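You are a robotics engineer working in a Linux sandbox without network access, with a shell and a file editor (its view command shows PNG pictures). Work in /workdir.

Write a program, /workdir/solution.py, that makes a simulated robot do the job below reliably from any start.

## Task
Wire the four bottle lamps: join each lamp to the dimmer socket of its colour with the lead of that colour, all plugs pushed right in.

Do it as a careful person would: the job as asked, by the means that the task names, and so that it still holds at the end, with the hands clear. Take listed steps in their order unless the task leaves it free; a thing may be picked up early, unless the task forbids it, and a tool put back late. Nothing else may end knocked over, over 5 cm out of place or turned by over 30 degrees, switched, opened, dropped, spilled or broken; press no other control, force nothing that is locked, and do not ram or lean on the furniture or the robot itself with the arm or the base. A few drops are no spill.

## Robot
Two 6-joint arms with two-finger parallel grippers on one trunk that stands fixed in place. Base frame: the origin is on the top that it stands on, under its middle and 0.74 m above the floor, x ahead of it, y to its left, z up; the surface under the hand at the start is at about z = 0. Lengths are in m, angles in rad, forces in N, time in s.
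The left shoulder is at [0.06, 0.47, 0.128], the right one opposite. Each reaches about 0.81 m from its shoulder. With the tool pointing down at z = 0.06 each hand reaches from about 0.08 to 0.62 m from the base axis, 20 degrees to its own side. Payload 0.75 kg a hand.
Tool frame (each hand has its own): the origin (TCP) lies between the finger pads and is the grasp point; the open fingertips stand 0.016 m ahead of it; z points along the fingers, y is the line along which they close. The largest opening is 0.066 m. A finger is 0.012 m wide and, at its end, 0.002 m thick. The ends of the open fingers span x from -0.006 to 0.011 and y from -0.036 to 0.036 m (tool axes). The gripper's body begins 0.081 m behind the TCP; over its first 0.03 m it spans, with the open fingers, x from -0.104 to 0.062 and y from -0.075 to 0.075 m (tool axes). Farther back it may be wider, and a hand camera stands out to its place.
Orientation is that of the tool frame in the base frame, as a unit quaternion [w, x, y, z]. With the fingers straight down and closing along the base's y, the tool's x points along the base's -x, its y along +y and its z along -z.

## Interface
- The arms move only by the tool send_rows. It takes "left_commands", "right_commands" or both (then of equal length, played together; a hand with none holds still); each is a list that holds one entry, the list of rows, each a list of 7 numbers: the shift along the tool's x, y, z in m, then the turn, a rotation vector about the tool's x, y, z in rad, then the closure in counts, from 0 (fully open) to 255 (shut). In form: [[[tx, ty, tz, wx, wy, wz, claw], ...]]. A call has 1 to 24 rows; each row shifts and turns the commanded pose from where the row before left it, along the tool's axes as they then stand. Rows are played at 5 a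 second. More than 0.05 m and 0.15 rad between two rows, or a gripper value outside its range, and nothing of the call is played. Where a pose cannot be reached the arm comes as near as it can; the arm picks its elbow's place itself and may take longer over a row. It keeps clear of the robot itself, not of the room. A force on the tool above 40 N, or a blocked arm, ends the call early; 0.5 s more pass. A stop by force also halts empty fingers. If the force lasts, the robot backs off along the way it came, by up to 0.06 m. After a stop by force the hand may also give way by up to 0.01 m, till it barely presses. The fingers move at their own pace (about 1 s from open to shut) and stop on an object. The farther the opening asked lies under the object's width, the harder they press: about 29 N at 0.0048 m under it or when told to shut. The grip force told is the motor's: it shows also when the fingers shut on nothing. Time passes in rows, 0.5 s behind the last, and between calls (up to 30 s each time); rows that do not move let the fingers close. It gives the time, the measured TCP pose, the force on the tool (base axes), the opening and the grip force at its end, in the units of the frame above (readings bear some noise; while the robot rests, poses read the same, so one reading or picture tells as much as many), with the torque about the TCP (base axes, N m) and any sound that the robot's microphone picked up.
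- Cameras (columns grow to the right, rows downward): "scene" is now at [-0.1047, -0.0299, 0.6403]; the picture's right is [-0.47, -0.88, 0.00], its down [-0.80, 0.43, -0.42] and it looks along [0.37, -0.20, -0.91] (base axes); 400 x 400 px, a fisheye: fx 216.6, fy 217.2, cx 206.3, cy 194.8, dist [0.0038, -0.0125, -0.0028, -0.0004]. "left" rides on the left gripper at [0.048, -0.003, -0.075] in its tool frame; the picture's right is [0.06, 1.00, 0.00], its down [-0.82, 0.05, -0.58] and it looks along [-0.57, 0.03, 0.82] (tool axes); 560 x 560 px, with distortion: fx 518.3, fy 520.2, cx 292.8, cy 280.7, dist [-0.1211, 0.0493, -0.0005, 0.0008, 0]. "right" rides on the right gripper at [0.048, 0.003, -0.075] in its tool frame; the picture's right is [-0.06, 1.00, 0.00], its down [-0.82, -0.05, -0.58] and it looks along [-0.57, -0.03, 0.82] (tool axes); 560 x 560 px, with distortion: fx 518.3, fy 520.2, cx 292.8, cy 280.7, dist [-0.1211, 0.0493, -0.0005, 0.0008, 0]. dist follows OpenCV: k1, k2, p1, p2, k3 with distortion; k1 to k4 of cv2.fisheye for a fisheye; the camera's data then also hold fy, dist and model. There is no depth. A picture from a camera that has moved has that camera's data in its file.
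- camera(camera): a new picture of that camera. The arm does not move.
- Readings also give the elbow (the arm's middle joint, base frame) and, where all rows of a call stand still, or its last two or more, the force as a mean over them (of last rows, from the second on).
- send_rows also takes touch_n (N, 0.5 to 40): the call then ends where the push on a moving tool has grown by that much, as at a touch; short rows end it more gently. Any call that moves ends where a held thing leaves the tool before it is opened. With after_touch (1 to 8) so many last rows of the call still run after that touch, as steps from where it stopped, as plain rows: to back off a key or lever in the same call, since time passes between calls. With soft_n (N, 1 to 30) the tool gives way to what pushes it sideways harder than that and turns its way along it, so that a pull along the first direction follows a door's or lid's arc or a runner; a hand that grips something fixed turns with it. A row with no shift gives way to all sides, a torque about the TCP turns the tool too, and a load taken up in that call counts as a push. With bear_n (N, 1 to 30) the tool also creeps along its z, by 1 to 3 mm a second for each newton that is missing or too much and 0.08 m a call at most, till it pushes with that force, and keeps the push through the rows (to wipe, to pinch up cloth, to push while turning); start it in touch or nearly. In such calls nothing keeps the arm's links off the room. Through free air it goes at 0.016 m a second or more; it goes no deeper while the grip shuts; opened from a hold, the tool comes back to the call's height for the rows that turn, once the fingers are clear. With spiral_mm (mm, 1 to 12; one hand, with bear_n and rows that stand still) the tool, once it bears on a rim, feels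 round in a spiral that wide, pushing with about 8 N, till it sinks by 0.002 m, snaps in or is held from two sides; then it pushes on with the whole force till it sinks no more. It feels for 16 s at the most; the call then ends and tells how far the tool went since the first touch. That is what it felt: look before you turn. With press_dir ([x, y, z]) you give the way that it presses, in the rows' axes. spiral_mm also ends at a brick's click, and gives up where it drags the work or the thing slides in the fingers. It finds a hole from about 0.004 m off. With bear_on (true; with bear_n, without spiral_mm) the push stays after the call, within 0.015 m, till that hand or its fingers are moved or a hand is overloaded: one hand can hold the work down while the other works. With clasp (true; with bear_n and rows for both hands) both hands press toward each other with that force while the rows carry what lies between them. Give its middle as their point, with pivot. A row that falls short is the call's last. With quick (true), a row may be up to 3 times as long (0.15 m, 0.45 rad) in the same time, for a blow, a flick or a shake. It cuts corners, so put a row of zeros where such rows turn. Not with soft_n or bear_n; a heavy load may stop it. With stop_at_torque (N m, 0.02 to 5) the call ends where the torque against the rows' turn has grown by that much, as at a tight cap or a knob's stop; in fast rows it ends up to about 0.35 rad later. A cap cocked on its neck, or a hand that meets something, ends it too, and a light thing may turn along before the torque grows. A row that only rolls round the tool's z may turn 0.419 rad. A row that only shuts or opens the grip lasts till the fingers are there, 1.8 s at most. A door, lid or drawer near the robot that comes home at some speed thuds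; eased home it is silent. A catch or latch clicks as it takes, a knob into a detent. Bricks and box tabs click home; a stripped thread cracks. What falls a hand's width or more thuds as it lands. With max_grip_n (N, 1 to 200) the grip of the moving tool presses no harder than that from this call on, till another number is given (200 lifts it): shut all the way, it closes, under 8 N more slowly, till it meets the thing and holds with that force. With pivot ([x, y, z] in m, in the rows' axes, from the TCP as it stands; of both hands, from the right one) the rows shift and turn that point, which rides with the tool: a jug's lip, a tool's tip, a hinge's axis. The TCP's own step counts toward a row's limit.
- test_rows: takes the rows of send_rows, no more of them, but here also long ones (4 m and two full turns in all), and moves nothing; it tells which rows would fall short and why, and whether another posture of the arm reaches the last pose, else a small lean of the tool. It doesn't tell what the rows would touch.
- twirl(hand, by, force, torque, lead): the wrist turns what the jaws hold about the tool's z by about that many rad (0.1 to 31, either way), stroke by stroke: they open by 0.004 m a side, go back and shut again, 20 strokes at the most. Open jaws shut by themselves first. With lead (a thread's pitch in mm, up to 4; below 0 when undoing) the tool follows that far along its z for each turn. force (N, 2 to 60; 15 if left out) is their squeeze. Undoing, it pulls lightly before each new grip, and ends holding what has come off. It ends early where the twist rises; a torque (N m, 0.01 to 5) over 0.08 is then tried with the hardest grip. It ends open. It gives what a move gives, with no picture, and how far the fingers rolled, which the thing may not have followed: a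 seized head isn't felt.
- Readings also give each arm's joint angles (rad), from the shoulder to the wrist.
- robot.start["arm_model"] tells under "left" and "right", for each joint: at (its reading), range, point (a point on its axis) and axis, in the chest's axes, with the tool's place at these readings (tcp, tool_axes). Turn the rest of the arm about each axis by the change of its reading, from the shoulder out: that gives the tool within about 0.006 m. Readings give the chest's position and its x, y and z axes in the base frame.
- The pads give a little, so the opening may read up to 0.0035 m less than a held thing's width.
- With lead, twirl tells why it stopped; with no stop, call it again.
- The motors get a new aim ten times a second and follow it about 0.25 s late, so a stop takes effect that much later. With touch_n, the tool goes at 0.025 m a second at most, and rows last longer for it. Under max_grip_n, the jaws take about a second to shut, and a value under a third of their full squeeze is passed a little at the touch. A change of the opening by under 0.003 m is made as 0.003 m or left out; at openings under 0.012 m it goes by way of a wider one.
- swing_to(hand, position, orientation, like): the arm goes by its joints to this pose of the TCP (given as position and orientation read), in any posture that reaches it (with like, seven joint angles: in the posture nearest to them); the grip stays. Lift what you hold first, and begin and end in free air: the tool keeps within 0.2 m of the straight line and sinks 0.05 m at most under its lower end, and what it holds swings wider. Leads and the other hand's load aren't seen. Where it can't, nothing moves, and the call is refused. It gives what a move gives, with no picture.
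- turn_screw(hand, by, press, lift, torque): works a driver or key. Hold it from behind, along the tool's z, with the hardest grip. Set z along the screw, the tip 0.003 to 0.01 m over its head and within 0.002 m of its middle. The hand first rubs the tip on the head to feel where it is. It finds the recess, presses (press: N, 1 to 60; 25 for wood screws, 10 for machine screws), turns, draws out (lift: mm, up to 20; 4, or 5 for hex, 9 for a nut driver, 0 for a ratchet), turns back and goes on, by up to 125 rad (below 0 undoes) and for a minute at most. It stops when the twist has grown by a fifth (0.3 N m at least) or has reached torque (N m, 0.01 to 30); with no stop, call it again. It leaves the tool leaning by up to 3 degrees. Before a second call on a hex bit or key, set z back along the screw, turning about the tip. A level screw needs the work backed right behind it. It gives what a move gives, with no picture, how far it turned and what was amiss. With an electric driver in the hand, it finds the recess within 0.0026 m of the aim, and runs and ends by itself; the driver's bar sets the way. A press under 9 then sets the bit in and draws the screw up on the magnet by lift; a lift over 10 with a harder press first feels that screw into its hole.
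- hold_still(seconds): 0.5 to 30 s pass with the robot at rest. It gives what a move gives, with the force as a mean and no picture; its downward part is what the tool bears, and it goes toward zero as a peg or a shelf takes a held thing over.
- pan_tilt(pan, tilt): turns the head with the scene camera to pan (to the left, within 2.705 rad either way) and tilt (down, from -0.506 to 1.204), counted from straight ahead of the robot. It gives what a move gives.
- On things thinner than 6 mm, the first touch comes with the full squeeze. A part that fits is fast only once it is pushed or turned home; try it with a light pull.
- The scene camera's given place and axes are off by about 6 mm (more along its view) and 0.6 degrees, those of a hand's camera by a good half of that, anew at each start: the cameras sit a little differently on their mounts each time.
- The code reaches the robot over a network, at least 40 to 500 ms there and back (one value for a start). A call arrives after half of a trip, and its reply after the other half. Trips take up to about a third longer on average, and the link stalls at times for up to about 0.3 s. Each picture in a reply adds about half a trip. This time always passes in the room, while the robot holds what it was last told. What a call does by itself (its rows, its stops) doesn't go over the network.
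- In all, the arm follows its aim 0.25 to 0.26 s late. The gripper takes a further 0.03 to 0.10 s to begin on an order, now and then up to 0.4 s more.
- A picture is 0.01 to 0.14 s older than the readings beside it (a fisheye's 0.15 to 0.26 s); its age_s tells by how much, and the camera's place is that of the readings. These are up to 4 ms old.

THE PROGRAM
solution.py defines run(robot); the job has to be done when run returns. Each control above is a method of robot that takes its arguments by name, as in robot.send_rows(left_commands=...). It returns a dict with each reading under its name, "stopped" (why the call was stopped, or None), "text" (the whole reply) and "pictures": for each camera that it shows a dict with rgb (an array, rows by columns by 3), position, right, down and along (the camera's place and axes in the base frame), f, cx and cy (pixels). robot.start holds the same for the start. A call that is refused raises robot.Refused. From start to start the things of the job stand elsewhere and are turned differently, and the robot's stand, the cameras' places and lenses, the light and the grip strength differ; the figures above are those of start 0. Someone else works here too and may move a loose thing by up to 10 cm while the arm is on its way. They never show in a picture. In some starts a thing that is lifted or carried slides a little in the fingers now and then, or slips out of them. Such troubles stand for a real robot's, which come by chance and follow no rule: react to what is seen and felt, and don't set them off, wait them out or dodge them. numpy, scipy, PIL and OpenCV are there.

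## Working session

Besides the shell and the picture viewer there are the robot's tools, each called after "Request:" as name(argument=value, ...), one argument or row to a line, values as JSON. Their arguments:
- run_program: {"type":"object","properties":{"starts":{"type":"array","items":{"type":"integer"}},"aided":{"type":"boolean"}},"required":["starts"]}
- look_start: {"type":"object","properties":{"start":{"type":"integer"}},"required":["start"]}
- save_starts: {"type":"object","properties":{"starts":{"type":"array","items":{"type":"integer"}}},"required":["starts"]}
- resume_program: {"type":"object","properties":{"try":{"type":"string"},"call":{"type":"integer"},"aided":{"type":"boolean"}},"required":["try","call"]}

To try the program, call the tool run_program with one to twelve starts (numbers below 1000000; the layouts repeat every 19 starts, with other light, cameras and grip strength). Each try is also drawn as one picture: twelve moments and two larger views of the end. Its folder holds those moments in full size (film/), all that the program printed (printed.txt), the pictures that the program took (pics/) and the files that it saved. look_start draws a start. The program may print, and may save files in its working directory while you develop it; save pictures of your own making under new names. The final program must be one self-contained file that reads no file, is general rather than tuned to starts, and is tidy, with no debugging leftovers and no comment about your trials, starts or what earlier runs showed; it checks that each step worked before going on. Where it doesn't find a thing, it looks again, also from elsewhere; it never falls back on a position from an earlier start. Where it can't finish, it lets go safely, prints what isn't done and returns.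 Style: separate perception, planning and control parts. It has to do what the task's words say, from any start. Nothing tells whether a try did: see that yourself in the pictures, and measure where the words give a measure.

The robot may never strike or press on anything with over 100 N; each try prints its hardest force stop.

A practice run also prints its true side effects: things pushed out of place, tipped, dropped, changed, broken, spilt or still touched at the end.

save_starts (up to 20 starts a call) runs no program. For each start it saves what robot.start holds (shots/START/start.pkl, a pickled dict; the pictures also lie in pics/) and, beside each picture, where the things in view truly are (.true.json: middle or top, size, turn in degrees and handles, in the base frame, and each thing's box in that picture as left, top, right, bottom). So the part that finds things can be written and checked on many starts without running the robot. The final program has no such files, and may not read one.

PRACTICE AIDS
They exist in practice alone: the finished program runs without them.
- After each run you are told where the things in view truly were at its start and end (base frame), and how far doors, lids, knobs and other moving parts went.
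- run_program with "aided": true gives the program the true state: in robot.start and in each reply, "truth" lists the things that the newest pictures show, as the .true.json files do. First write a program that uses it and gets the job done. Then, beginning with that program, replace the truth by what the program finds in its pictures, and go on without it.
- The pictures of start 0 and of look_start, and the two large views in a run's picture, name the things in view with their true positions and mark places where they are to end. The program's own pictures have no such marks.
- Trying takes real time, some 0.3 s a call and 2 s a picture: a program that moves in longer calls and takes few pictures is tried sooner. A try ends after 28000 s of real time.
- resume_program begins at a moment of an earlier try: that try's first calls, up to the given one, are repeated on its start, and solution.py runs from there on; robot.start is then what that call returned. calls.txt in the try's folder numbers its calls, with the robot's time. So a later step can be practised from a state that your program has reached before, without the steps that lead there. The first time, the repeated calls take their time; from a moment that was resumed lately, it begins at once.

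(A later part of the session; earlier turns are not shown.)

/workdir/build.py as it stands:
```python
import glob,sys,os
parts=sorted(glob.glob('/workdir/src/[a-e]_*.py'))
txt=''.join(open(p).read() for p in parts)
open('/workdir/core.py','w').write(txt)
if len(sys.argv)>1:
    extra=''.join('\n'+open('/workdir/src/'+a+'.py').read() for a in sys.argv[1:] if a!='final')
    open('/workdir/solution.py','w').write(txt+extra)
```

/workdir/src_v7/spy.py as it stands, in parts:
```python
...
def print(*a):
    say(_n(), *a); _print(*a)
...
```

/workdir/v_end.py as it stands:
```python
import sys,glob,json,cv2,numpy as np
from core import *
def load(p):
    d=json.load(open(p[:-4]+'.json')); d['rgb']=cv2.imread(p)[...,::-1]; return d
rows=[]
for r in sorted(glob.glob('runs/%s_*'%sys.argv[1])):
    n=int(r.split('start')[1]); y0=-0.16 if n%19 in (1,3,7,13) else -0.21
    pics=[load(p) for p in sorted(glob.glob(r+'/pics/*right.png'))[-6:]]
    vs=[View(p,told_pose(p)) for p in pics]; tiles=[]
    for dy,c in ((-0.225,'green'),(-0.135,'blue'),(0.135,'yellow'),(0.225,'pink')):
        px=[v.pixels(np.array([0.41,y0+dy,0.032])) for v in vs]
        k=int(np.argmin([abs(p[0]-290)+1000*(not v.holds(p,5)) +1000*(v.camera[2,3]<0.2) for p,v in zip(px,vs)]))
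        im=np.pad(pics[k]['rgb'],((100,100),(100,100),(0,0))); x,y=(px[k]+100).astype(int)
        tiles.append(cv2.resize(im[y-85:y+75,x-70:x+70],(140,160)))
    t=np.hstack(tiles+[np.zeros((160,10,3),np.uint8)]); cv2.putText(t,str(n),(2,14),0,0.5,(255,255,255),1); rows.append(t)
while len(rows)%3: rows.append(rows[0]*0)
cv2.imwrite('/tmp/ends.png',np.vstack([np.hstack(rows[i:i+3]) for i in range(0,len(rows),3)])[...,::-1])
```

View /tmp/ends.png

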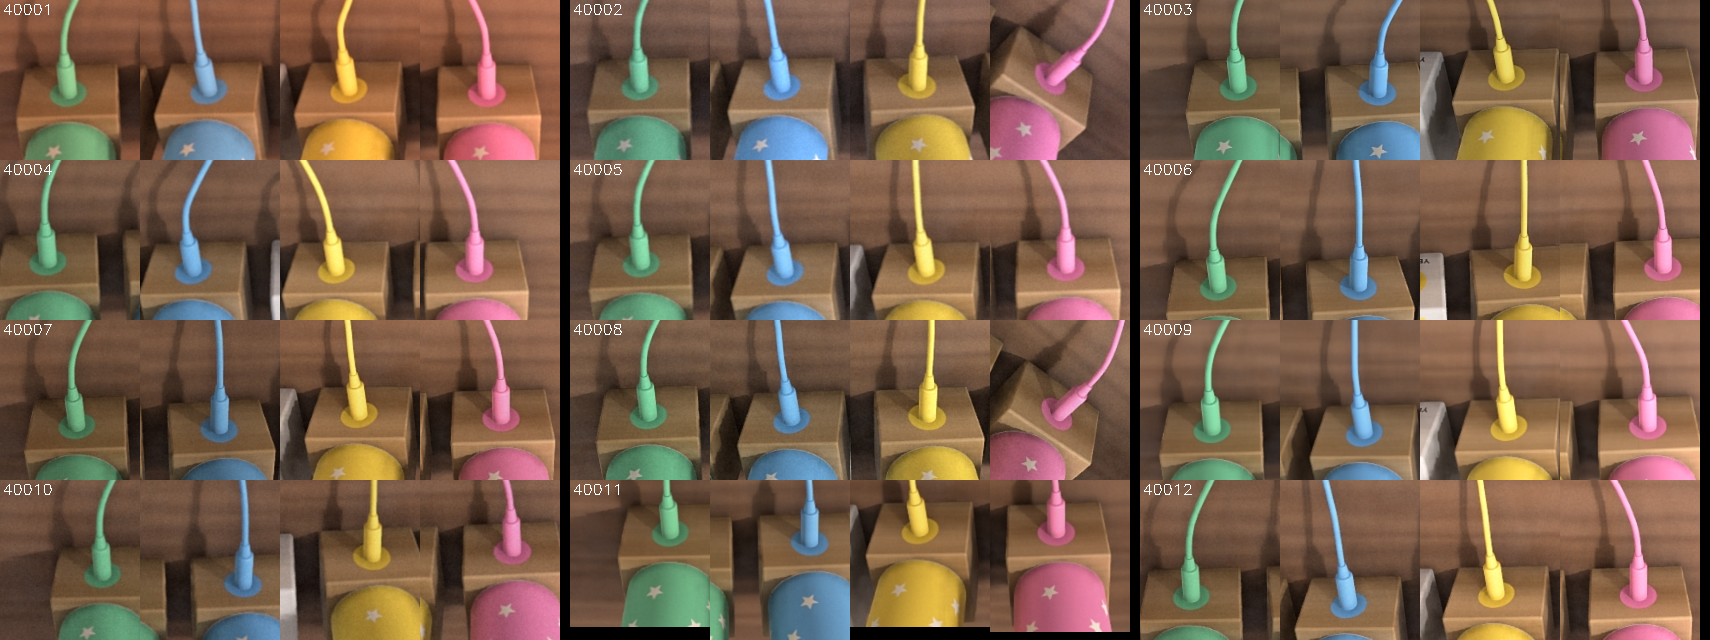

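Request:
run_program(
  starts=[40013,40014,40015,40016,40017,40018,40019,40020,40022,40023,40027,40028],
)

```text
start 40013: the program ran to its end; ended at 761 s after 503 calls; force stops 0; side effects: none; picture: runs/028_start40013/film.png
truly, at the start (base frame, m): pink lead middle [0.297, 0.12, 0.003]; yellow lead middle [0.269, -0.099, 0.003]; blue lead middle [0.221, -0.325, 0.003]; blue plug middle [0.335, -0.326, 0.006], turned -65.0 degrees; green lead middle [0.265, -0.457, 0.003]; green plug middle [0.376, -0.429, 0.006], turned -101.0 degrees; green plug middle [0.358, -0.523, 0.006], turned -101.0 degrees; coin sorter leaflet middle [0.584, 0.39, 0.133], turned -90.0 degrees; sorter base middle [0.315, 0.39, 0.051], turned -90.0 degrees; green coin tube middle [0.208, 0.498, 0.035], turned 90.0 degrees; purple coin tube middle [0.208, 0.444, 0.035], turned 90.0 degrees; pink coin tube middle [0.208, 0.39, 0.035], turned 90.0 degrees; tube holder middle [0.208, 0.39, 0.007], turned -90.0 degrees; blue coin tube middle [0.208, 0.336, 0.035], turned 90.0 degrees; yellow coin tube middle [0.208, 0.282, 0.035], turned 90.0 degrees; bottle-top hopper middle [0.216, 0.187, 0.028], turned 83.0 degrees
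truly, at the end (base frame, m): pink lead middle [0.315, -0.087, 0.02]; pink plug middle [0.407, -0.192, 0.032], turned -91.0 degrees; yellow lead middle [0.305, -0.117, 0.016]; yellow plug middle [0.407, -0.075, 0.032], turned -90.0 degrees; yellow plug middle [0.407, -0.156, 0.033], turned -90.0 degrees; blue lead middle [0.305, -0.3, 0.018]; blue plug middle [0.406, -0.264, 0.033], turned -91.0 degrees; blue plug middle [0.407, -0.345, 0.032], turned -91.0 degrees; green lead middle [0.315, -0.331, 0.02]; green plug middle [0.407, -0.228, 0.032], turned -90.0 degrees; coin sorter leaflet middle [0.584, 0.39, 0.133], turned -90.0 degrees; sorter base middle [0.315, 0.39, 0.051], turned -90.0 degrees; green coin tube middle [0.208, 0.498, 0.035], turned 90.0 degrees; purple coin tube middle [0.208, 0.444, 0.035], turned 90.0 degrees; pink coin tube middle [0.208, 0.39, 0.035], turned 90.0 degrees; tube holder middle [0.208, 0.39, 0.007], turned -90.0 degrees
All four lamps are wired to the dimmer.

start 40014: the program ran to its end; ended at 539 s after 491 calls; force stops 0; side effects: none; picture: runs/028_start40014/film.png
truly, at the start (base frame, m): pink lead middle [0.188, -0.016, 0.003]; pink plug middle [0.275, 0.058, 0.006], turned -75.0 degrees; pink plug middle [0.3, -0.035, 0.006], turned -75.0 degrees; yellow lead middle [0.223, -0.23, 0.004]; yellow plug middle [0.324, -0.148, 0.006], turned -69.0 degrees; yellow plug middle [0.322, -0.27, 0.006], turned -75.0 degrees; blue lead middle [0.189, -0.156, 0.003]; blue plug middle [0.301, -0.13, 0.006], turned -100.0 degrees; blue plug middle [0.278, -0.227, 0.006], turned -103.0 degrees; green lead middle [0.262, -0.385, 0.003]; green plug middle [0.362, -0.331, 0.006], turned -87.0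 degrees; green plug middle [0.367, -0.426, 0.006], turned -87.0 degrees; sorter base middle [0.315, 0.39, 0.051], turned -90.0 degrees; coin sorter leaflet middle [0.584, 0.39, 0.133], turned -90.0 degrees; green coin tube middle [0.208, 0.498, 0.035], turned 90.0 degrees; purple coin tube middle [0.208, 0.444, 0.035], turned 90.0 degrees
truly, at the end (base frame, m): pink lead middle [0.315, -0.089, 0.022]; pink plug middle [0.406, -0.192, 0.033], turned -90.0 degrees; yellow lead middle [0.305, -0.115, 0.016]; yellow plug middle [0.407, -0.075, 0.032], turned -90.0 degrees; yellow plug middle [0.406, -0.156, 0.032], turned -90.0 degrees; blue lead middle [0.304, -0.305, 0.018]; blue plug middle [0.406, -0.264, 0.033], turned -90.0 degrees; blue plug middle [0.406, -0.345, 0.032], turned -90.0 degrees; green lead middle [0.316, -0.331, 0.016]; green plug middle [0.407, -0.228, 0.032], turned -90.0 degrees; sorter base middle [0.315, 0.39, 0.051], turned -90.0 degrees; coin sorter leaflet middle [0.584, 0.39, 0.133], turned -90.0 degrees; green coin tube middle [0.208, 0.498, 0.035], turned 90.0 degrees; purple coin tube middle [0.208, 0.444, 0.035], turned 90.0 degrees; pink coin tube middle [0.208, 0.39, 0.035], turned 90.0 degrees; tube holder middle [0.208, 0.39, 0.007], turned -90.0 degrees
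All four lamps are wired to the dimmer.

start 40015: the program ran to its end; ended at 638 s after 445 calls; force stops 0; side effects: none; picture: runs/028_start40015/film.png
truly, at the start (base frame, m): pink lead middle [0.168, -0.032, 0.003]; yellow lead middle [0.275, -0.045, 0.003]; yellow plug middle [0.35, -0.13, 0.006], turned -114.0 degrees; blue lead middle [0.215, -0.235, 0.003]; blue plug middle [0.313, -0.177, 0.006], turned -84.0 degrees; blue plug middle [0.322, -0.273, 0.006], turned -84.0 degrees; green lead middle [0.237, -0.365, 0.003]; green plug middle [0.351, -0.357, 0.006], turned -111.0 degrees; green plug middle [0.316, -0.446, 0.006], turned -111.0 degrees; sorter base middle [0.315, 0.44, 0.051], turned -90.0 degrees; coin sorter leaflet middle [0.584, 0.44, 0.133], turned -90.0 degrees; pink coin tube middle [0.208, 0.44, 0.035], turned 90.0 degrees; purple coin tube middle [0.208, 0.494, 0.035], turned 90.0 degrees; green coin tube middle [0.208, 0.548, 0.035], turned 90.0 degrees; blue coin tube middle [0.208, 0.386, 0.035], turned 90.0 degrees; tube holder middle [0.208, 0.44, 0.007], turned -90.0 degrees
truly, at the end (base frame, m): pink lead middle [0.315, -0.039, 0.02]; pink plug middle [0.407, -0.142, 0.032], turned -90.0 degrees; yellow lead middle [0.305, -0.064, 0.016]; yellow plug middle [0.406, -0.106, 0.033], turned -90.0 degrees; blue lead middle [0.305, -0.253, 0.016]; blue plug middle [0.407, -0.214, 0.032], turned -91.0 degrees; blue plug middle [0.407, -0.295, 0.032], turned -90.0 degrees; green lead middle [0.315, -0.28, 0.02]; green plug middle [0.407, -0.178, 0.032], turned -90.0 degrees; sorter base middle [0.315, 0.44, 0.051], turned -90.0 degrees; coin sorter leaflet middle [0.584, 0.44, 0.133],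 turned -90.0 degrees; pink coin tube middle [0.208, 0.44, 0.035], turned 90.0 degrees; purple coin tube middle [0.208, 0.494, 0.035], turned 90.0 degrees; green coin tube middle [0.208, 0.548, 0.035], turned 90.0 degrees; blue coin tube middle [0.208, 0.386, 0.035], turned 90.0 degrees; tube holder middle [0.208, 0.44, 0.007], turned -90.0 degrees
All four lamps are wired to the dimmer.

start 40016: the program ran to its end; ended at 583 s after 522 calls; force stops 1, the hardest at 40 N; side effects: none; picture: runs/028_start40016/film.png
truly, at the start (base frame, m): pink lead middle [0.239, 0.023, 0.003]; yellow lead middle [0.228, -0.211, 0.004]; blue lead middle [0.233, -0.261, 0.003]; blue plug middle [0.333, -0.315, 0.006], turned -94.0 degrees; green lead middle [0.286, -0.513, 0.003]; green plug middle [0.374, -0.44, 0.006], turned -76.0 degrees; green plug middle [0.398, -0.533, 0.006], turned -76.0 degrees; coin sorter leaflet middle [0.584, 0.39, 0.133], turned -90.0 degrees; sorter base middle [0.315, 0.39, 0.051], turned -90.0 degrees; green coin tube middle [0.208, 0.498, 0.035], turned 90.0 degrees; purple coin tube middle [0.208, 0.444, 0.035], turned 90.0 degrees; pink coin tube middle [0.208, 0.39, 0.035], turned 90.0 degrees; tube holder middle [0.208, 0.39, 0.007], turned -90.0 degrees; blue coin tube middle [0.208, 0.336, 0.035], turned 90.0 degrees; yellow coin tube middle [0.208, 0.282, 0.035], turned 90.0 degrees; bottle-top hopper middle [0.235, 0.175, 0.028], turned 90.0 degrees
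truly, at the end (base frame, m): pink lead middle [0.315, -0.088, 0.019]; pink plug middle [0.407, -0.192, 0.032], turned -90.0 degrees; yellow lead middle [0.305, -0.11, 0.016]; yellow plug middle [0.407, -0.156, 0.032], turned -90.0 degrees; blue lead middle [0.305, -0.305, 0.017]; blue plug middle [0.407, -0.264, 0.032], turned -89.0 degrees; blue plug middle [0.406, -0.345, 0.033], turned -90.0 degrees; green lead middle [0.314, -0.331, 0.021]; green plug middle [0.406, -0.228, 0.033], turned -90.0 degrees; coin sorter leaflet middle [0.584, 0.39, 0.133], turned -90.0 degrees; sorter base middle [0.315, 0.39, 0.051], turned -90.0 degrees; green coin tube middle [0.208, 0.498, 0.035], turned 90.0 degrees; purple coin tube middle [0.208, 0.444, 0.035], turned 90.0 degrees; pink coin tube middle [0.208, 0.39, 0.035], turned 90.0 degrees; tube holder middle [0.208, 0.39, 0.007], turned -90.0 degrees; blue coin tube middle [0.208, 0.336, 0.035], turned 90.0 degrees
setback: stopped in row 1 (right hand): the force on the tool passed its limit at 40 N (the readings are from after the stop); the commanded pose is now the measured one
All four lamps are wired to the dimmer.

start 40017: the program ran to its end; ended at 652 s after 484 calls; force stops 0; side effects: none; picture: runs/028_start40017/film.png
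truly, at the start (base frame, m): pink lead middle [0.185, -0.023, 0.003]; pink plug middle [0.295, 0.005, 0.006], turned -100.0 degrees; yellow lead middle [0.198, -0.143, 0.004]; blue lead middle [0.27, -0.198, 0.003]; blue plug middle [0.37, -0.253, 0.006], turned -94.0 degrees; green lead middle [0.316, -0.359, 0.003]; green plug middle [0.428, -0.339, 0.006], turned -105.0 degrees; green plug middle [0.403, -0.432, 0.006], turned -105.0 degrees; sorter base middle [0.315, 0.44, 0.051], turned -90.0 degrees; coin sorter leaflet middle [0.584, 0.44, 0.133], turned -90.0 degrees; pink coin tube middle [0.208, 0.44, 0.035], turned 90.0 degrees; purple coin tube middle [0.208, 0.494, 0.035], turned 90.0 degrees; green coin tube middle [0.208, 0.548, 0.035], turned 90.0 degrees; blue coin tube middle [0.208, 0.386, 0.035], turned 90.0 degrees; tube holder middle [0.208, 0.44, 0.007], turned -90.0 degrees; yellow coin tube middle [0.208, 0.332, 0.035], turned 90.0 degrees
truly, at the end (base frame, m): pink lead middle [0.315, -0.039, 0.021]; pink plug middle [0.407, 0.065, 0.032], turned -89.0 degrees; pink plug middle [0.407, -0.142, 0.032], turned -89.0 degrees; yellow lead middle [0.305, -0.066, 0.016]; yellow plug middle [0.406, -0.106, 0.032], turned -89.0 degrees; blue lead middle [0.305, -0.249, 0.016]; blue plug middle [0.407, -0.214, 0.032], turned -90.0 degrees; blue plug middle [0.406, -0.295, 0.032], turned -90.0 degrees; green lead middle [0.314, -0.282, 0.021]; green plug middle [0.407, -0.178, 0.032], turned -90.0 degrees; sorter base middle [0.315, 0.44, 0.051], turned -90.0 degrees; coin sorter leaflet middle [0.584, 0.44, 0.133], turned -90.0 degrees; pink coin tube middle [0.208, 0.44, 0.035], turned 90.0 degrees; purple coin tube middle [0.208,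 0.494, 0.035], turned 90.0 degrees; green coin tube middle [0.208, 0.548, 0.035], turned 90.0 degrees; blue coin tube middle [0.208, 0.386, 0.035], turned 90.0 degrees
All four lamps are wired to the dimmer.

start 40018: the program ran to its end; ended at 548 s after 467 calls; force stops 0; side effects: none; picture: runs/028_start40018/film.png
truly, at the start (base frame, m): pink lead middle [0.209, -0.062, 0.003]; pink plug middle [0.266, 0.036, 0.006], turned -55.0 degrees; yellow lead middle [0.227, -0.205, 0.003]; blue lead middle [0.268, -0.4, 0.003]; blue plug middle [0.345, -0.323, 0.006], turned -73.0 degrees; blue plug middle [0.386, -0.409, 0.006], turned -71.0 degrees; green lead middle [0.259, -0.422, 0.004]; green plug middle [0.363, -0.364, 0.006], turned -83.0 degrees; green plug middle [0.36, -0.459, 0.006], turned -81.0 degrees; coin sorter leaflet middle [0.584, 0.39, 0.133], turned -90.0 degrees; sorter base middle [0.315, 0.39, 0.051], turned -90.0 degrees; green coin tube middle [0.208, 0.498, 0.035], turned 90.0 degrees; purple coin tube middle [0.208, 0.444, 0.035], turned 90.0 degrees; pink coin tube middle [0.208, 0.39, 0.035], turned 90.0 degrees; tube holder middle [0.208, 0.39, 0.007], turned -90.0 degrees; blue coin tube middle [0.208, 0.336, 0.035], turned 90.0 degrees
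truly, at the end (base frame, m): pink lead middle [0.315, -0.089, 0.019]; pink plug middle [0.407, -0.192, 0.033], turned -91.0 degrees; yellow lead middle [0.305, -0.113, 0.017]; yellow plug middle [0.407, -0.075, 0.032], turned -90.0 degrees; yellow plug middle [0.407, -0.156, 0.032], turned -90.0 degrees; blue lead middle [0.307, -0.314, 0.014]; blue plug middle [0.406, -0.264, 0.032], turned -90.0 degrees; blue plug middle [0.407, -0.345, 0.032], turned -91.0 degrees; green lead middle [0.315, -0.33, 0.02]; green plug middle [0.407, -0.228, 0.032], turned -90.0 degrees; coin sorter leaflet middle [0.584, 0.39, 0.133], turned -90.0 degrees; sorter base middle [0.315, 0.39, 0.051], turned -90.0 degrees; green coin tube middle [0.208, 0.498, 0.035], turned 90.0 degrees; purple coin tube middle [0.208, 0.444, 0.035], turned 90.0 degrees; pink coin tube middle [0.208, 0.39, 0.035], turned 90.0 degrees; tube holder middle [0.208, 0.39, 0.007], turned -90.0 degrees
All four lamps are wired to the dimmer.

start 40019: the program ran to its end; ended at 495 s after 453 calls; force stops 0; side effects: none; picture: runs/028_start40019/film.png
truly, at the start (base frame, m): pink lead middle [0.207, -0.083, 0.004]; pink plug middle [0.307, -0.137, 0.006], turned -93.0 degrees; yellow lead middle [0.234, -0.128, 0.003]; yellow plug middle [0.327, -0.194, 0.006], turned -101.0 degrees; blue lead middle [0.271, -0.283, 0.003]; blue plug middle [0.373, -0.231, 0.006], turned -88.0 degrees; blue plug middle [0.376, -0.327, 0.006], turned -88.0 degrees; green lead middle [0.263, -0.414, 0.003]; green plug middle [0.377, -0.414, 0.006], turned -115.0 degrees; green plug middle [0.336, -0.5, 0.006], turned -115.0 degrees; sorter base middle [0.315, 0.39, 0.051], turned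 -90.0 degrees; coin sorter leaflet middle [0.584, 0.39, 0.133], turned -90.0 degrees; green coin tube middle [0.208, 0.498, 0.035], turned 90.0 degrees; purple coin tube middle [0.208, 0.444, 0.035], turned 90.0 degrees; pink coin tube middle [0.208, 0.39, 0.035], turned 90.0 degrees; tube holder middle [0.208, 0.39, 0.007], turned -90.0 degrees
truly, at the end (base frame, m): pink lead middle [0.315, -0.088, 0.02]; pink plug middle [0.407, -0.192, 0.032], turned -90.0 degrees; yellow lead middle [0.305, -0.12, 0.016]; yellow plug middle [0.407, -0.156, 0.032], turned -89.0 degrees; blue lead middle [0.305, -0.305, 0.017]; blue plug middle [0.407, -0.264, 0.033], turned -90.0 degrees; blue plug middle [0.407, -0.345, 0.032], turned -91.0 degrees; green lead middle [0.314, -0.33, 0.022]; green plug middle [0.407, -0.228, 0.032], turned -90.0 degrees; sorter base middle [0.315, 0.39, 0.051], turned -90.0 degrees; coin sorter leaflet middle [0.584, 0.39, 0.133], turned -90.0 degrees; green coin tube middle [0.208, 0.498, 0.035], turned 90.0 degrees; purple coin tube middle [0.208, 0.444, 0.035], turned 90.0 degrees; pink coin tube middle [0.208, 0.39, 0.035], turned 90.0 degrees; tube holder middle [0.208, 0.39, 0.007], turned -90.0 degrees; blue coin tube middle [0.208, 0.336, 0.035], turned 90.0 degrees
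All four lamps are wired to the dimmer.

start 40020: the program ran to its end; ended at 593 s after 488 calls; force stops 0; side effects: none; picture: runs/028_start40020/film.png
truly, at the start (base frame, m): pink lead middle [0.234, -0.107, 0.004]; yellow lead middle [0.242, -0.086, 0.003]; blue lead middle [0.237, -0.261, 0.003]; blue plug middle [0.325, -0.333, 0.006], turned -104.0 degrees; green lead middle [0.207, -0.324, 0.004]; green plug middle [0.317, -0.292, 0.006], turned -99.0 degrees; green plug middle [0.301, -0.387, 0.006], turned -100.0 degrees; sorter base middle [0.315, 0.39, 0.051], turned -90.0 degrees; coin sorter leaflet middle [0.584, 0.39, 0.133], turned -90.0 degrees; green coin tube middle [0.208, 0.498, 0.035], turned 90.0 degrees; purple coin tube middle [0.208, 0.444, 0.035], turned 90.0 degrees; pink coin tube middle [0.208, 0.39, 0.035], turned 90.0 degrees; tube holder middle [0.208, 0.39, 0.007], turned -90.0 degrees; blue coin tube middle [0.208, 0.336, 0.035], turned 90.0 degrees; yellow coin tube middle [0.208, 0.282, 0.035], turned 90.0 degrees; bottle-top hopper middle [0.235, 0.175, 0.028], turned 90.0 degrees
truly, at the end (base frame, m): pink lead middle [0.315, -0.087, 0.018]; pink plug middle [0.407, -0.191, 0.032], turned -91.0 degrees; yellow lead middle [0.308, -0.099, 0.014]; yellow plug middle [0.407, -0.075, 0.032], turned -90.0 degrees; yellow plug middle [0.406, -0.156, 0.032], turned -91.0 degrees; blue lead middle [0.305, -0.299, 0.017]; blue plug middle [0.407, -0.264, 0.033], turned -90.0 degrees; blue plug middle [0.406, -0.344, 0.032], turned -91.0 degrees; green lead middle [0.314, -0.331, 0.021]; green plug middle [0.407, -0.228, 0.033], turned -90.0 degrees; sorter base middle [0.315, 0.39,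 0.051], turned -90.0 degrees; coin sorter leaflet middle [0.584, 0.39, 0.133], turned -90.0 degrees; green coin tube middle [0.208, 0.498, 0.035], turned 90.0 degrees; purple coin tube middle [0.208, 0.444, 0.035], turned 90.0 degrees; pink coin tube middle [0.208, 0.39, 0.035], turned 90.0 degrees; tube holder middle [0.208, 0.39, 0.007], turned -90.0 degrees
All four lamps are wired to the dimmer.

start 40022: the program ran to its end; ended at 506 s after 466 calls; force stops 0; side effects: none; picture: runs/028_start40022/film.png
truly, at the start (base frame, m): pink lead middle [0.287, 0.111, 0.003]; yellow lead middle [0.254, -0.207, 0.003]; yellow plug middle [0.352, -0.264, 0.006], turned -95.0 degrees; blue lead middle [0.239, -0.249, 0.004]; blue plug middle [0.341, -0.301, 0.006], turned -92.0 degrees; green lead middle [0.273, -0.415, 0.003]; green plug middle [0.359, -0.341, 0.006], turned -74.0 degrees; green plug middle [0.385, -0.433, 0.006], turned -74.0 degrees; coin sorter leaflet middle [0.584, 0.39, 0.133], turned -90.0 degrees; sorter base middle [0.315, 0.39, 0.051], turned -90.0 degrees; green coin tube middle [0.208, 0.498, 0.035], turned 90.0 degrees; purple coin tube middle [0.208, 0.444, 0.035], turned 90.0 degrees; pink coin tube middle [0.208, 0.39, 0.035], turned 90.0 degrees; tube holder middle [0.208, 0.39, 0.007], turned -90.0 degrees; blue coin tube middle [0.208, 0.336, 0.035], turned 90.0 degrees; yellow coin tube middle [0.208, 0.282, 0.035], turned 90.0 degrees
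truly, at the end (base frame, m): pink lead middle [0.315, -0.089, 0.019]; pink plug middle [0.407, -0.192, 0.032], turned -91.0 degrees; yellow lead middle [0.312, -0.143, 0.016]; yellow plug middle [0.407, -0.075, 0.032], turned -90.0 degrees; yellow plug middle [0.407, -0.156, 0.032], turned -89.0 degrees; blue lead middle [0.32, -0.264, 0.018]; blue plug middle [0.407, -0.264, 0.033], turned -91.0 degrees; blue plug middle [0.407, -0.345, 0.033], turned -91.0 degrees; green lead middle [0.314, -0.331, 0.021]; green plug middle [0.406, -0.228, 0.032], turned -91.0 degrees; green plug middle [0.406, -0.435, 0.033], turned -90.0 degrees; coin sorter leaflet middle [0.584, 0.39, 0.133], turned -90.0 degrees; sorter base middle [0.315, 0.39, 0.051], turned -90.0 degrees; green coin tube middle [0.208, 0.498, 0.035], turned 90.0 degrees; purple coin tube middle [0.208, 0.444, 0.035], turned 90.0 degrees; pink coin tube middle [0.208, 0.39, 0.035], turned 90.0 degrees
All four lamps are wired to the dimmer.

start 40023: the program ran to its end; ended at 797 s after 585 calls; force stops 0; side effects: none; picture: runs/028_start40023/film.png
truly, at the start (base frame, m): pink lead middle [0.165, 0.008, 0.003]; yellow lead middle [0.249, -0.157, 0.004]; blue lead middle [0.261, -0.241, 0.004]; blue plug middle [0.37, -0.236, 0.006], turned -112.0 degrees; blue plug middle [0.346, -0.318, 0.006], turned -111.0 degrees; green lead middle [0.343, -0.425, 0.003]; green plug middle [0.452, -0.391, 0.006], turned -98.0 degrees; green plug middle [0.439, -0.486, 0.006], turned -98.0 degrees; sorter base middle [0.315, 0.39, 0.051], turned -90.0 degrees; coin sorter leaflet middle [0.584, 0.39, 0.133], turned -90.0 degrees; green coin tube middle [0.208, 0.498, 0.035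], turned 90.0 degrees; purple coin tube middle [0.208, 0.444, 0.035], turned 90.0 degrees; pink coin tube middle [0.208, 0.39, 0.035], turned 90.0 degrees; tube holder middle [0.208, 0.39, 0.007], turned -90.0 degrees; blue coin tube middle [0.208, 0.336, 0.035], turned 90.0 degrees; yellow coin tube middle [0.208, 0.282, 0.035], turned 90.0 degrees
truly, at the end (base frame, m): pink lead middle [0.315, -0.088, 0.021]; pink plug middle [0.407, -0.192, 0.032], turned -91.0 degrees; yellow lead middle [0.305, -0.111, 0.016]; yellow plug middle [0.407, -0.075, 0.032], turned -90.0 degrees; yellow plug middle [0.407, -0.156, 0.032], turned -90.0 degrees; blue lead middle [0.305, -0.302, 0.015]; blue plug middle [0.407, -0.263, 0.032], turned -91.0 degrees; blue plug middle [0.407, -0.345, 0.032], turned -90.0 degrees; green lead middle [0.315, -0.331, 0.02]; green plug middle [0.407, -0.228, 0.032], turned -90.0 degrees; sorter base middle [0.315, 0.39, 0.051], turned -90.0 degrees; coin sorter leaflet middle [0.584, 0.39, 0.133], turned -90.0 degrees; green coin tube middle [0.208, 0.498, 0.035], turned 90.0 degrees; purple coin tube middle [0.208, 0.444, 0.035], turned 90.0 degrees; pink coin tube middle [0.208, 0.39, 0.035], turned 90.0 degrees; tube holder middle [0.208, 0.39, 0.007], turned -90.0 degrees
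All four lamps are wired to the dimmer.

start 40027: the program ran to its end; ended at 817 s after 649 calls; force stops 0; side effects: none; picture: runs/028_start40027/film.png
truly, at the start (base frame, m): pink lead middle [0.245, 0.032, 0.003]; yellow lead middle [0.244, -0.109, 0.004]; yellow plug middle [0.357, -0.138, 0.006], turned -80.0 degrees; blue lead middle [0.245, -0.106, 0.005]; blue plug middle [0.358, -0.097, 0.006], turned -107.0 degrees; blue plug middle [0.327, -0.185, 0.006], turned -114.0 degrees; green lead middle [0.216, -0.282, 0.003]; green plug middle [0.325, -0.252, 0.006], turned -99.0 degrees; green plug middle [0.31, -0.346, 0.006], turned -99.0 degrees; sorter base middle [0.315, 0.44, 0.051], turned -90.0 degrees; coin sorter leaflet middle [0.584, 0.44, 0.133], turned -90.0 degrees; pink coin tube middle [0.208, 0.44, 0.035], turned 90.0 degrees; purple coin tube middle [0.208, 0.494, 0.035], turned 90.0 degrees; green coin tube middle [0.208, 0.548, 0.035], turned 90.0 degrees; blue coin tube middle [0.208, 0.386, 0.035], turned 90.0 degrees; tube holder middle [0.208, 0.44, 0.007], turned -90.0 degrees
truly, at the end (base frame, m): pink lead middle [0.315, -0.038, 0.02]; pink plug middle [0.406, -0.142, 0.032], turned -91.0 degrees; yellow lead middle [0.305, -0.059, 0.018]; yellow plug middle [0.407, -0.025, 0.032], turned -90.0 degrees; yellow plug middle [0.406, -0.106, 0.033], turned -90.0 degrees; blue lead middle [0.305, -0.245, 0.018]; blue plug middle [0.406, -0.213, 0.033], turned -92.0 degrees; blue plug middle [0.406, -0.295, 0.032], turned -91.0 degrees; green lead middle [0.314, -0.28, 0.02]; green plug middle [0.406, -0.178, 0.032], turned -90.0 degrees; green plug middle [0.406, -0.385, 0.032], turned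 -91.0 degrees; sorter base middle [0.315, 0.44, 0.051], turned -90.0 degrees; coin sorter leaflet middle [0.584, 0.44, 0.133], turned -90.0 degrees; pink coin tube middle [0.208, 0.44, 0.035], turned 90.0 degrees; purple coin tube middle [0.208, 0.494, 0.035], turned 90.0 degrees; green coin tube middle [0.208, 0.548, 0.035], turned 90.0 degrees
setback: the grip on the yellow lead is 0.8 mm wide
setback: the grip on the yellow lead is 0.8 mm wide
setback: the pink plug sits too badly in the fingers for its lamp
All four lamps are wired to the dimmer.

start 40028: the program ran to its end; ended at 725 s after 565 calls; force stops 0; side effects: none; picture: runs/028_start40028/film.png
truly, at the start (base frame, m): pink lead middle [0.167, -0.109, 0.005]; yellow lead middle [0.276, -0.072, 0.003]; blue lead middle [0.202, -0.213, 0.004]; blue plug middle [0.311, -0.213, 0.006], turned -118.0 degrees; blue plug middle [0.278, -0.304, 0.006], turned -114.0 degrees; green lead middle [0.256, -0.411, 0.003]; green plug middle [0.354, -0.353, 0.006], turned -84.0 degrees; green plug middle [0.363, -0.448, 0.006], turned -84.0 degrees; coin sorter leaflet middle [0.584, 0.39, 0.133], turned -90.0 degrees; sorter base middle [0.315, 0.39, 0.051], turned -90.0 degrees; green coin tube middle [0.208, 0.498, 0.035], turned 90.0 degrees; purple coin tube middle [0.208, 0.444, 0.035], turned 90.0 degrees; pink coin tube middle [0.208, 0.39, 0.035], turned 90.0 degrees; blue coin tube middle [0.208, 0.336, 0.035], turned 90.0 degrees; tube holder middle [0.208, 0.39, 0.007], turned -90.0 degrees; yellow coin tube middle [0.208, 0.282, 0.035], turned 90.0 degrees
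truly, at the end (base frame, m): pink lead middle [0.316, -0.093, 0.019]; pink plug middle [0.407, -0.192, 0.032], turned -90.0 degrees; yellow lead middle [0.305, -0.114, 0.015]; yellow plug middle [0.406, -0.075, 0.031], turned -91.0 degrees; yellow plug middle [0.407, -0.156, 0.032], turned -90.0 degrees; blue lead middle [0.305, -0.305, 0.017]; blue plug middle [0.407, -0.264, 0.033], turned -90.0 degrees; blue plug middle [0.407, -0.345, 0.032], turned -90.0 degrees; green lead middle [0.315, -0.33, 0.019]; green plug middle [0.407, -0.228, 0.032], turned -90.0 degrees; coin sorter leaflet middle [0.584, 0.39, 0.133], turned -90.0 degrees; sorter base middle [0.315, 0.39, 0.051], turned -90.0 degrees; green coin tube middle [0.208, 0.498, 0.035], turned 90.0 degrees; purple coin tube middle [0.208, 0.444, 0.035], turned 90.0 degrees; pink coin tube middle [0.208, 0.39, 0.035], turned 90.0 degrees; blue coin tube middle [0.208, 0.336, 0.035], turned 90.0 degrees
All four lamps are wired to the dimmer.
```

```bash
cd /workdir && python3 v_end.py 028; ls runs/028_start40016 runs/028_start40016/film; grep -n -i -B12 -A8 "stop" runs/028_start40016/calls.txt | cut -c1-160 | head -50; cat runs/028_start40016/printed.txt
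```

```text
runs/028_start40016:
calls.txt
film
film.png
pics
printed.txt
solution.py

runs/028_start40016/film:
00_0s.png
01_26s.png
02_59s.png
03_82s.png
04_110s.png
05_139s.png
06_183s.png
07_235s.png
08_296s.png
09_375s.png
10_489s.png
11_583s.png
setback: stopped in row 1 (right hand): the force on the tool passed its limit at 40 N (the readings are from after the stop); the commanded pose is now the measured one
All four lamps are wired to the dimmer.
```

View /tmp/ends.png

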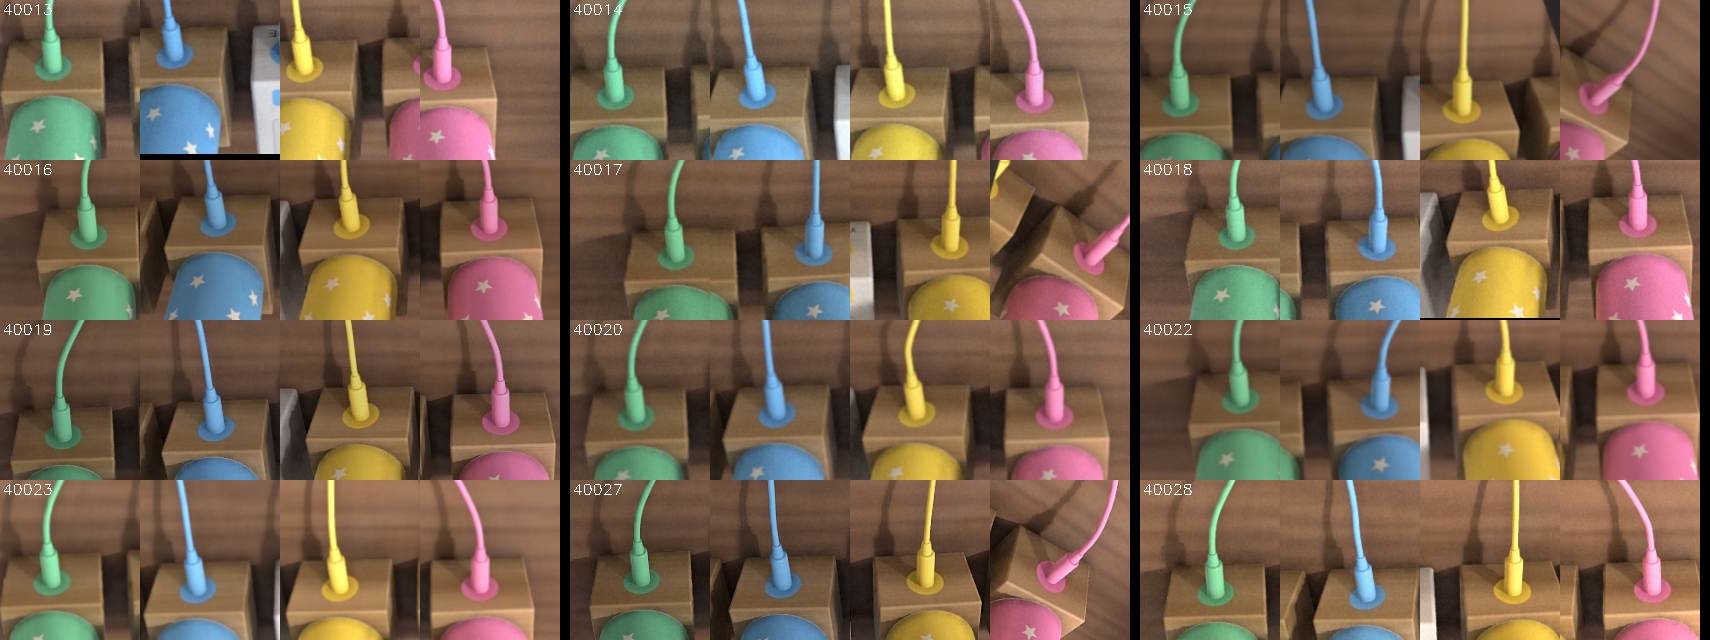

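```bash
cd /workdir && python3 - <<'EOF'
import re,glob,json,numpy as np
L=[l.split() for l in open('runs/028_start40016/calls.txt') if re.match(r'\d',l)]
s=''.join({'camera':'C','test_rows':'t','send_rows':'s'}.get(l[3],'?') for l in L)
for m in re.finditer(r'(?:t?s)+C(?:(?:t?s){1,2}C){4,}',s): pass
last=0
for m in re.finditer(r'(?:tsC){4,}',s):
    print(last+1,s[last:m.start()],'| survey'); last=m.end()
print(s[last:])
print(sorted(glob.glob('runs/028_start40016/pics/*.png'))[:5])
EOF
```

```text
1  | survey
28 sCsC | survey
50 stssCsssststssCsssssssssssssssts | survey
100 stssCssssssststssCsssssssssssssssstsssts | survey
158 ststsssssssssCsCtsssssssssssts | survey
206 stssCsssstssts | survey
238 stssCsssssstsssCsssssssssssts | survey
285 stssCssststssCssssssssssssts | survey
331 stssCssssstsssCsssssssssssssts | survey
379 stssCsssstsssCssssssssssssts | survey
425 stssCsssssststssCssssssssssssssts | survey
476 stssCssststssCsssssssssssts | survey
ts
['runs/028_start40016/pics/000_left.png', 'runs/028_start40016/pics/000_right.png', 'runs/028_start40016/pics/000_scene.png', 'runs/028_start40016/pics/003_right.png', 'runs/028_start40016/pics/007_right.png']
```

```bash
cd /workdir && python3 build.py dev spy && sed -n 112,142p runs/028_start40016/calls.txt | tr '\n' ';'
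```

```text
112 124.1 s test_rows;113 126.1 s send_rows;114 126.2 s test_rows;115 128.4 s send_rows;116 129.8 s send_rows;117 130.0 s camera;118 131.7 s send_rows;119 132.5 s send_rows;120 133.3 s send_rows;121 134.1 s send_rows;122 134.9 s send_rows;123 135.8 s send_rows;124 136.6 s send_rows;125 137.4 s send_rows;126 138.2 s send_rows;127 139.2 s send_rows;128 140.1 s send_rows;129 140.9 s send_rows;130 141.7 s send_rows;131 142.5 s send_rows;132 143.3 s send_rows;133 144.3 s send_rows;134 144.4 s test_rows;135 147.0 s send_rows;136 147.8 s send_rows;137 149.2 s send_rows;138 149.2 s test_rows;139 151.2 s send_rows;140 151.4 s test_rows;141 154.4 s send_rows;142 154.5 s camera;
```

Request:
run_program(
  starts=[40016,40027],
)

```text
start 40016: the program ran to its end; ended at 513 s after 449 calls; force stops 0; side effects: none; picture: runs/029_start40016/film.png
truly, at the start (base frame, m): pink lead middle [0.239, 0.023, 0.003]; yellow lead middle [0.228, -0.211, 0.004]; blue lead middle [0.233, -0.261, 0.003]; blue plug middle [0.333, -0.315, 0.006], turned -94.0 degrees; green lead middle [0.286, -0.513, 0.003]; green plug middle [0.374, -0.44, 0.006], turned -76.0 degrees; green plug middle [0.398, -0.533, 0.006], turned -76.0 degrees; coin sorter leaflet middle [0.584, 0.39, 0.133], turned -90.0 degrees; sorter base middle [0.315, 0.39, 0.051], turned -90.0 degrees; green coin tube middle [0.208, 0.498, 0.035], turned 90.0 degrees; purple coin tube middle [0.208, 0.444, 0.035], turned 90.0 degrees; pink coin tube middle [0.208, 0.39, 0.035], turned 90.0 degrees; tube holder middle [0.208, 0.39, 0.007], turned -90.0 degrees; blue coin tube middle [0.208, 0.336, 0.035], turned 90.0 degrees; yellow coin tube middle [0.208, 0.282, 0.035],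 turned 90.0 degrees; bottle-top hopper middle [0.235, 0.175, 0.028], turned 90.0 degrees
truly, at the end (base frame, m): pink lead middle [0.315, -0.088, 0.019]; pink plug middle [0.407, -0.192, 0.032], turned -90.0 degrees; yellow lead middle [0.305, -0.11, 0.016]; yellow plug middle [0.407, -0.075, 0.032], turned -90.0 degrees; yellow plug middle [0.406, -0.156, 0.032], turned -90.0 degrees; blue lead middle [0.305, -0.305, 0.016]; blue plug middle [0.407, -0.264, 0.032], turned -90.0 degrees; blue plug middle [0.407, -0.345, 0.032], turned -91.0 degrees; green lead middle [0.314, -0.33, 0.022]; green plug middle [0.407, -0.228, 0.033], turned -90.0 degrees; coin sorter leaflet middle [0.584, 0.39, 0.133], turned -90.0 degrees; sorter base middle [0.315, 0.39, 0.051], turned -90.0 degrees; green coin tube middle [0.208, 0.498, 0.035], turned 90.0 degrees; purple coin tube middle [0.208, 0.444, 0.035], turned 90.0 degrees; pink coin tube middle [0.208, 0.39, 0.035], turned 90.0 degrees; tube holder middle [0.208, 0.39, 0.007], turned -90.0 degrees
All four lamps are wired to the dimmer.

start 40027: the program ran to its end; ended at 578 s after 479 calls; force stops 0; side effects: none; picture: runs/029_start40027/film.png
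truly, at the start (base frame, m): pink lead middle [0.245, 0.032, 0.003]; yellow lead middle [0.244, -0.109, 0.004]; yellow plug middle [0.357, -0.138, 0.006], turned -80.0 degrees; blue lead middle [0.245, -0.106, 0.005]; blue plug middle [0.358, -0.097, 0.006], turned -107.0 degrees; blue plug middle [0.327, -0.185, 0.006], turned -114.0 degrees; green lead middle [0.216, -0.282, 0.003]; green plug middle [0.325, -0.252, 0.006], turned -99.0 degrees; green plug middle [0.31, -0.346, 0.006], turned -99.0 degrees; sorter base middle [0.315, 0.44, 0.051], turned -90.0 degrees; coin sorter leaflet middle [0.584, 0.44, 0.133], turned -90.0 degrees; pink coin tube middle [0.208, 0.44, 0.035], turned 90.0 degrees; purple coin tube middle [0.208, 0.494, 0.035], turned 90.0 degrees; green coin tube middle [0.208, 0.548, 0.035], turned 90.0 degrees; blue coin tube middle [0.208, 0.386, 0.035], turned 90.0 degrees; tube holder middle [0.208, 0.44, 0.007], turned -90.0 degrees
truly, at the end (base frame, m): pink lead middle [0.315, -0.039, 0.019]; pink plug middle [0.407, -0.142, 0.032], turned -90.0 degrees; yellow lead middle [0.314, -0.093, 0.016]; yellow plug middle [0.406, -0.025, 0.033], turned -89.0 degrees; yellow plug middle [0.407, -0.106, 0.033], turned -90.0 degrees; blue lead middle [0.319, -0.216, 0.017]; blue plug middle [0.407, -0.214, 0.032], turned -90.0 degrees; blue plug middle [0.406, -0.295, 0.032], turned -90.0 degrees; green lead middle [0.315, -0.278, 0.02]; green plug middle [0.406, -0.178, 0.033], turned -90.0 degrees; sorter base middle [0.315, 0.44, 0.051], turned -90.0 degrees; coin sorter leaflet middle [0.584, 0.44, 0.133], turned -90.0 degrees; pink coin tube middle [0.208, 0.44, 0.035], turned 90.0 degrees; purple coin tube middle [0.208, 0.494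, 0.035], turned 90.0 degrees; green coin tube middle [0.208, 0.548, 0.035], turned 90.0 degrees; blue coin tube middle [0.208, 0.386, 0.035], turned 90.0 degrees
All four lamps are wired to the dimmer.
```

```bash
cd /workdir && cat > solution.py <<'EOF'
def run(robot):
    s = robot.start
    print(s["right_position"], s["right_force"], s["right_torque"], s["right_gripper_width"], s["right_grasp_force"], s["right_joint angles"], s.get("stopped"),
          [l for l in s.get("text", "").splitlines() if l.startswith(("heard", "stopped")) or "leant" in l])
EOF
```

```text
(no output)
```

Request:
resume_program(
  try="028_start40016",
  call=131,
)

```text
start 40016: the program ran to its end; ended at 143 s after 0 calls; force stops 0; side effects: bl yellow lead a is still touched; picture: runs/030_start40016/film.png
truly, at the start (base frame, m): pink lead middle [0.239, 0.023, 0.003]; yellow lead middle [0.228, -0.211, 0.004]; blue lead middle [0.233, -0.261, 0.003]; blue plug middle [0.333, -0.315, 0.006], turned -94.0 degrees; green lead middle [0.286, -0.513, 0.003]; green plug middle [0.374, -0.44, 0.006], turned -76.0 degrees; green plug middle [0.398, -0.533, 0.006], turned -76.0 degrees; coin sorter leaflet middle [0.584, 0.39, 0.133], turned -90.0 degrees; sorter base middle [0.315, 0.39, 0.051], turned -90.0 degrees; green coin tube middle [0.208, 0.498, 0.035], turned 90.0 degrees; purple coin tube middle [0.208, 0.444, 0.035], turned 90.0 degrees; pink coin tube middle [0.208, 0.39, 0.035], turned 90.0 degrees; tube holder middle [0.208, 0.39, 0.007], turned -90.0 degrees; blue coin tube middle [0.208, 0.336, 0.035], turned 90.0 degrees; yellow coin tube middle [0.208, 0.282, 0.035], turned 90.0 degrees; bottle-top hopper middle [0.235, 0.175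, 0.028], turned 90.0 degrees
truly, at the end (base frame, m): pink lead middle [0.272, 0.01, 0.011]; yellow lead middle [0.277, -0.141, 0.012]; yellow plug middle [0.405, -0.075, 0.033], turned -89.0 degrees; blue lead middle [0.233, -0.261, 0.003]; green lead middle [0.286, -0.513, 0.003]; coin sorter leaflet middle [0.584, 0.39, 0.133], turned -90.0 degrees; sorter base middle [0.315, 0.39, 0.051], turned -90.0 degrees; bottle-top hopper middle [0.235, 0.175, 0.028], turned 90.0 degrees; green coin tube middle [0.208, 0.498, 0.035], turned 90.0 degrees; purple coin tube middle [0.208, 0.444, 0.035], turned 90.0 degrees; pink coin tube middle [0.208, 0.39, 0.035], turned 90.0 degrees; tube holder middle [0.208, 0.39, 0.007], turned -90.0 degrees; blue coin tube middle [0.208, 0.336, 0.035], turned 90.0 degrees; yellow coin tube middle [0.208, 0.282, 0.035], turned 90.0 degrees
[0.3988, -0.0856, 0.0414] [16.8, 19.2, -8.3] [-0.01, -0.02, 0.15] 0.0103 33.2 [1.052, 0.482, 0.0, 1.67, -0.798, 0.813, 1.616] None []
```

Request:
resume_program(
  try="028_start40016",
  call=132,
)

```text
start 40016: the program ran to its end; ended at 143 s after 0 calls; force stops 0; side effects: bl yellow lead a is still touched; picture: runs/031_start40016/film.png
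truly, at the start (base frame, m): pink lead middle [0.239, 0.023, 0.003]; yellow lead middle [0.228, -0.211, 0.004]; blue lead middle [0.233, -0.261, 0.003]; blue plug middle [0.333, -0.315, 0.006], turned -94.0 degrees; green lead middle [0.286, -0.513, 0.003]; green plug middle [0.374, -0.44, 0.006], turned -76.0 degrees; green plug middle [0.398, -0.533, 0.006], turned -76.0 degrees; coin sorter leaflet middle [0.584, 0.39, 0.133], turned -90.0 degrees; sorter base middle [0.315, 0.39, 0.051], turned -90.0 degrees; green coin tube middle [0.208, 0.498, 0.035], turned 90.0 degrees; purple coin tube middle [0.208, 0.444, 0.035], turned 90.0 degrees; pink coin tube middle [0.208, 0.39, 0.035], turned 90.0 degrees; tube holder middle [0.208, 0.39, 0.007], turned -90.0 degrees; blue coin tube middle [0.208, 0.336, 0.035], turned 90.0 degrees; yellow coin tube middle [0.208, 0.282, 0.035], turned 90.0 degrees; bottle-top hopper middle [0.235, 0.175, 0.028], turned 90.0 degrees
truly, at the end (base frame, m): pink lead middle [0.272, 0.01, 0.011]; yellow lead middle [0.277, -0.141, 0.013]; yellow plug middle [0.404, -0.075, 0.034], turned -89.0 degrees; blue lead middle [0.233, -0.261, 0.003]; green lead middle [0.286, -0.513, 0.003]; coin sorter leaflet middle [0.584, 0.39, 0.133], turned -90.0 degrees; sorter base middle [0.315, 0.39, 0.051], turned -90.0 degrees; bottle-top hopper middle [0.235, 0.175, 0.028], turned 90.0 degrees; green coin tube middle [0.208, 0.498, 0.035], turned 90.0 degrees; purple coin tube middle [0.208, 0.444, 0.035], turned 90.0 degrees; pink coin tube middle [0.208, 0.39, 0.035], turned 90.0 degrees; tube holder middle [0.208, 0.39, 0.007], turned -90.0 degrees; blue coin tube middle [0.208, 0.336, 0.035], turned 90.0 degrees; yellow coin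 tube middle [0.208, 0.282, 0.035], turned 90.0 degrees
[0.3975, -0.0858, 0.0417] [21.7, 20.8, -9.4] [0.06, -0.11, 0.2] 0.0103 33.2 [1.058, 0.478, 0.0, 1.679, -0.812, 0.812, 1.628] None []
```

Request:
resume_program(
  try="028_start40016",
  call=133,
)

```text
start 40016: the program ran to its end; ended at 144 s after 0 calls; force stops 1, the hardest at 40 N; side effects: bl yellow lead a is still touched; picture: runs/032_start40016/film.png
truly, at the start (base frame, m): pink lead middle [0.239, 0.023, 0.003]; yellow lead middle [0.228, -0.211, 0.004]; blue lead middle [0.233, -0.261, 0.003]; blue plug middle [0.333, -0.315, 0.006], turned -94.0 degrees; green lead middle [0.286, -0.513, 0.003]; green plug middle [0.374, -0.44, 0.006], turned -76.0 degrees; green plug middle [0.398, -0.533, 0.006], turned -76.0 degrees; coin sorter leaflet middle [0.584, 0.39, 0.133], turned -90.0 degrees; sorter base middle [0.315, 0.39, 0.051], turned -90.0 degrees; green coin tube middle [0.208, 0.498, 0.035], turned 90.0 degrees; purple coin tube middle [0.208, 0.444, 0.035], turned 90.0 degrees; pink coin tube middle [0.208, 0.39, 0.035], turned 90.0 degrees; tube holder middle [0.208, 0.39, 0.007], turned -90.0 degrees; blue coin tube middle [0.208, 0.336, 0.035], turned 90.0 degrees; yellow coin tube middle [0.208, 0.282, 0.035], turned 90.0 degrees; bottle-top hopper middle [0.235, 0.175, 0.028], turned 90.0 degrees
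truly, at the end (base frame, m): pink lead middle [0.272, 0.01, 0.011]; yellow lead middle [0.277, -0.142, 0.014]; yellow plug middle [0.404, -0.076, 0.034], turned -88.0 degrees; blue lead middle [0.233, -0.261, 0.003]; green lead middle [0.286, -0.513, 0.003]; coin sorter leaflet middle [0.584, 0.39, 0.133], turned -90.0 degrees; sorter base middle [0.315, 0.39, 0.051], turned -90.0 degrees; bottle-top hopper middle [0.235, 0.175, 0.028], turned 90.0 degrees; green coin tube middle [0.208, 0.498, 0.035], turned 90.0 degrees; purple coin tube middle [0.208, 0.444, 0.035], turned 90.0 degrees; pink coin tube middle [0.208, 0.39, 0.035], turned 90.0 degrees; tube holder middle [0.208, 0.39, 0.007], turned -90.0 degrees; blue coin tube middle [0.208, 0.336, 0.035], turned 90.0 degrees; yellow coin tube middle [0.208, 0.282, 0.035], turned 90.0 degrees
[0.3932, -0.0864, 0.0436] [-3.4, -2.5, -1.0] [-0.1, 0.02, -0.03] 0.0103 33.2 [1.065, 0.466, 0.0, 1.695, -0.822, 0.81, 1.648] stopped in row 1 (right hand): the force on the tool passed its limit at 40 N (the readings are from after the stop); the commanded pose is now the measured one ['stopped in row 1 (right hand): the force on the tool passed its limit at 40 N (the readings are from after the stop); the commanded pose is now the measured one']
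```

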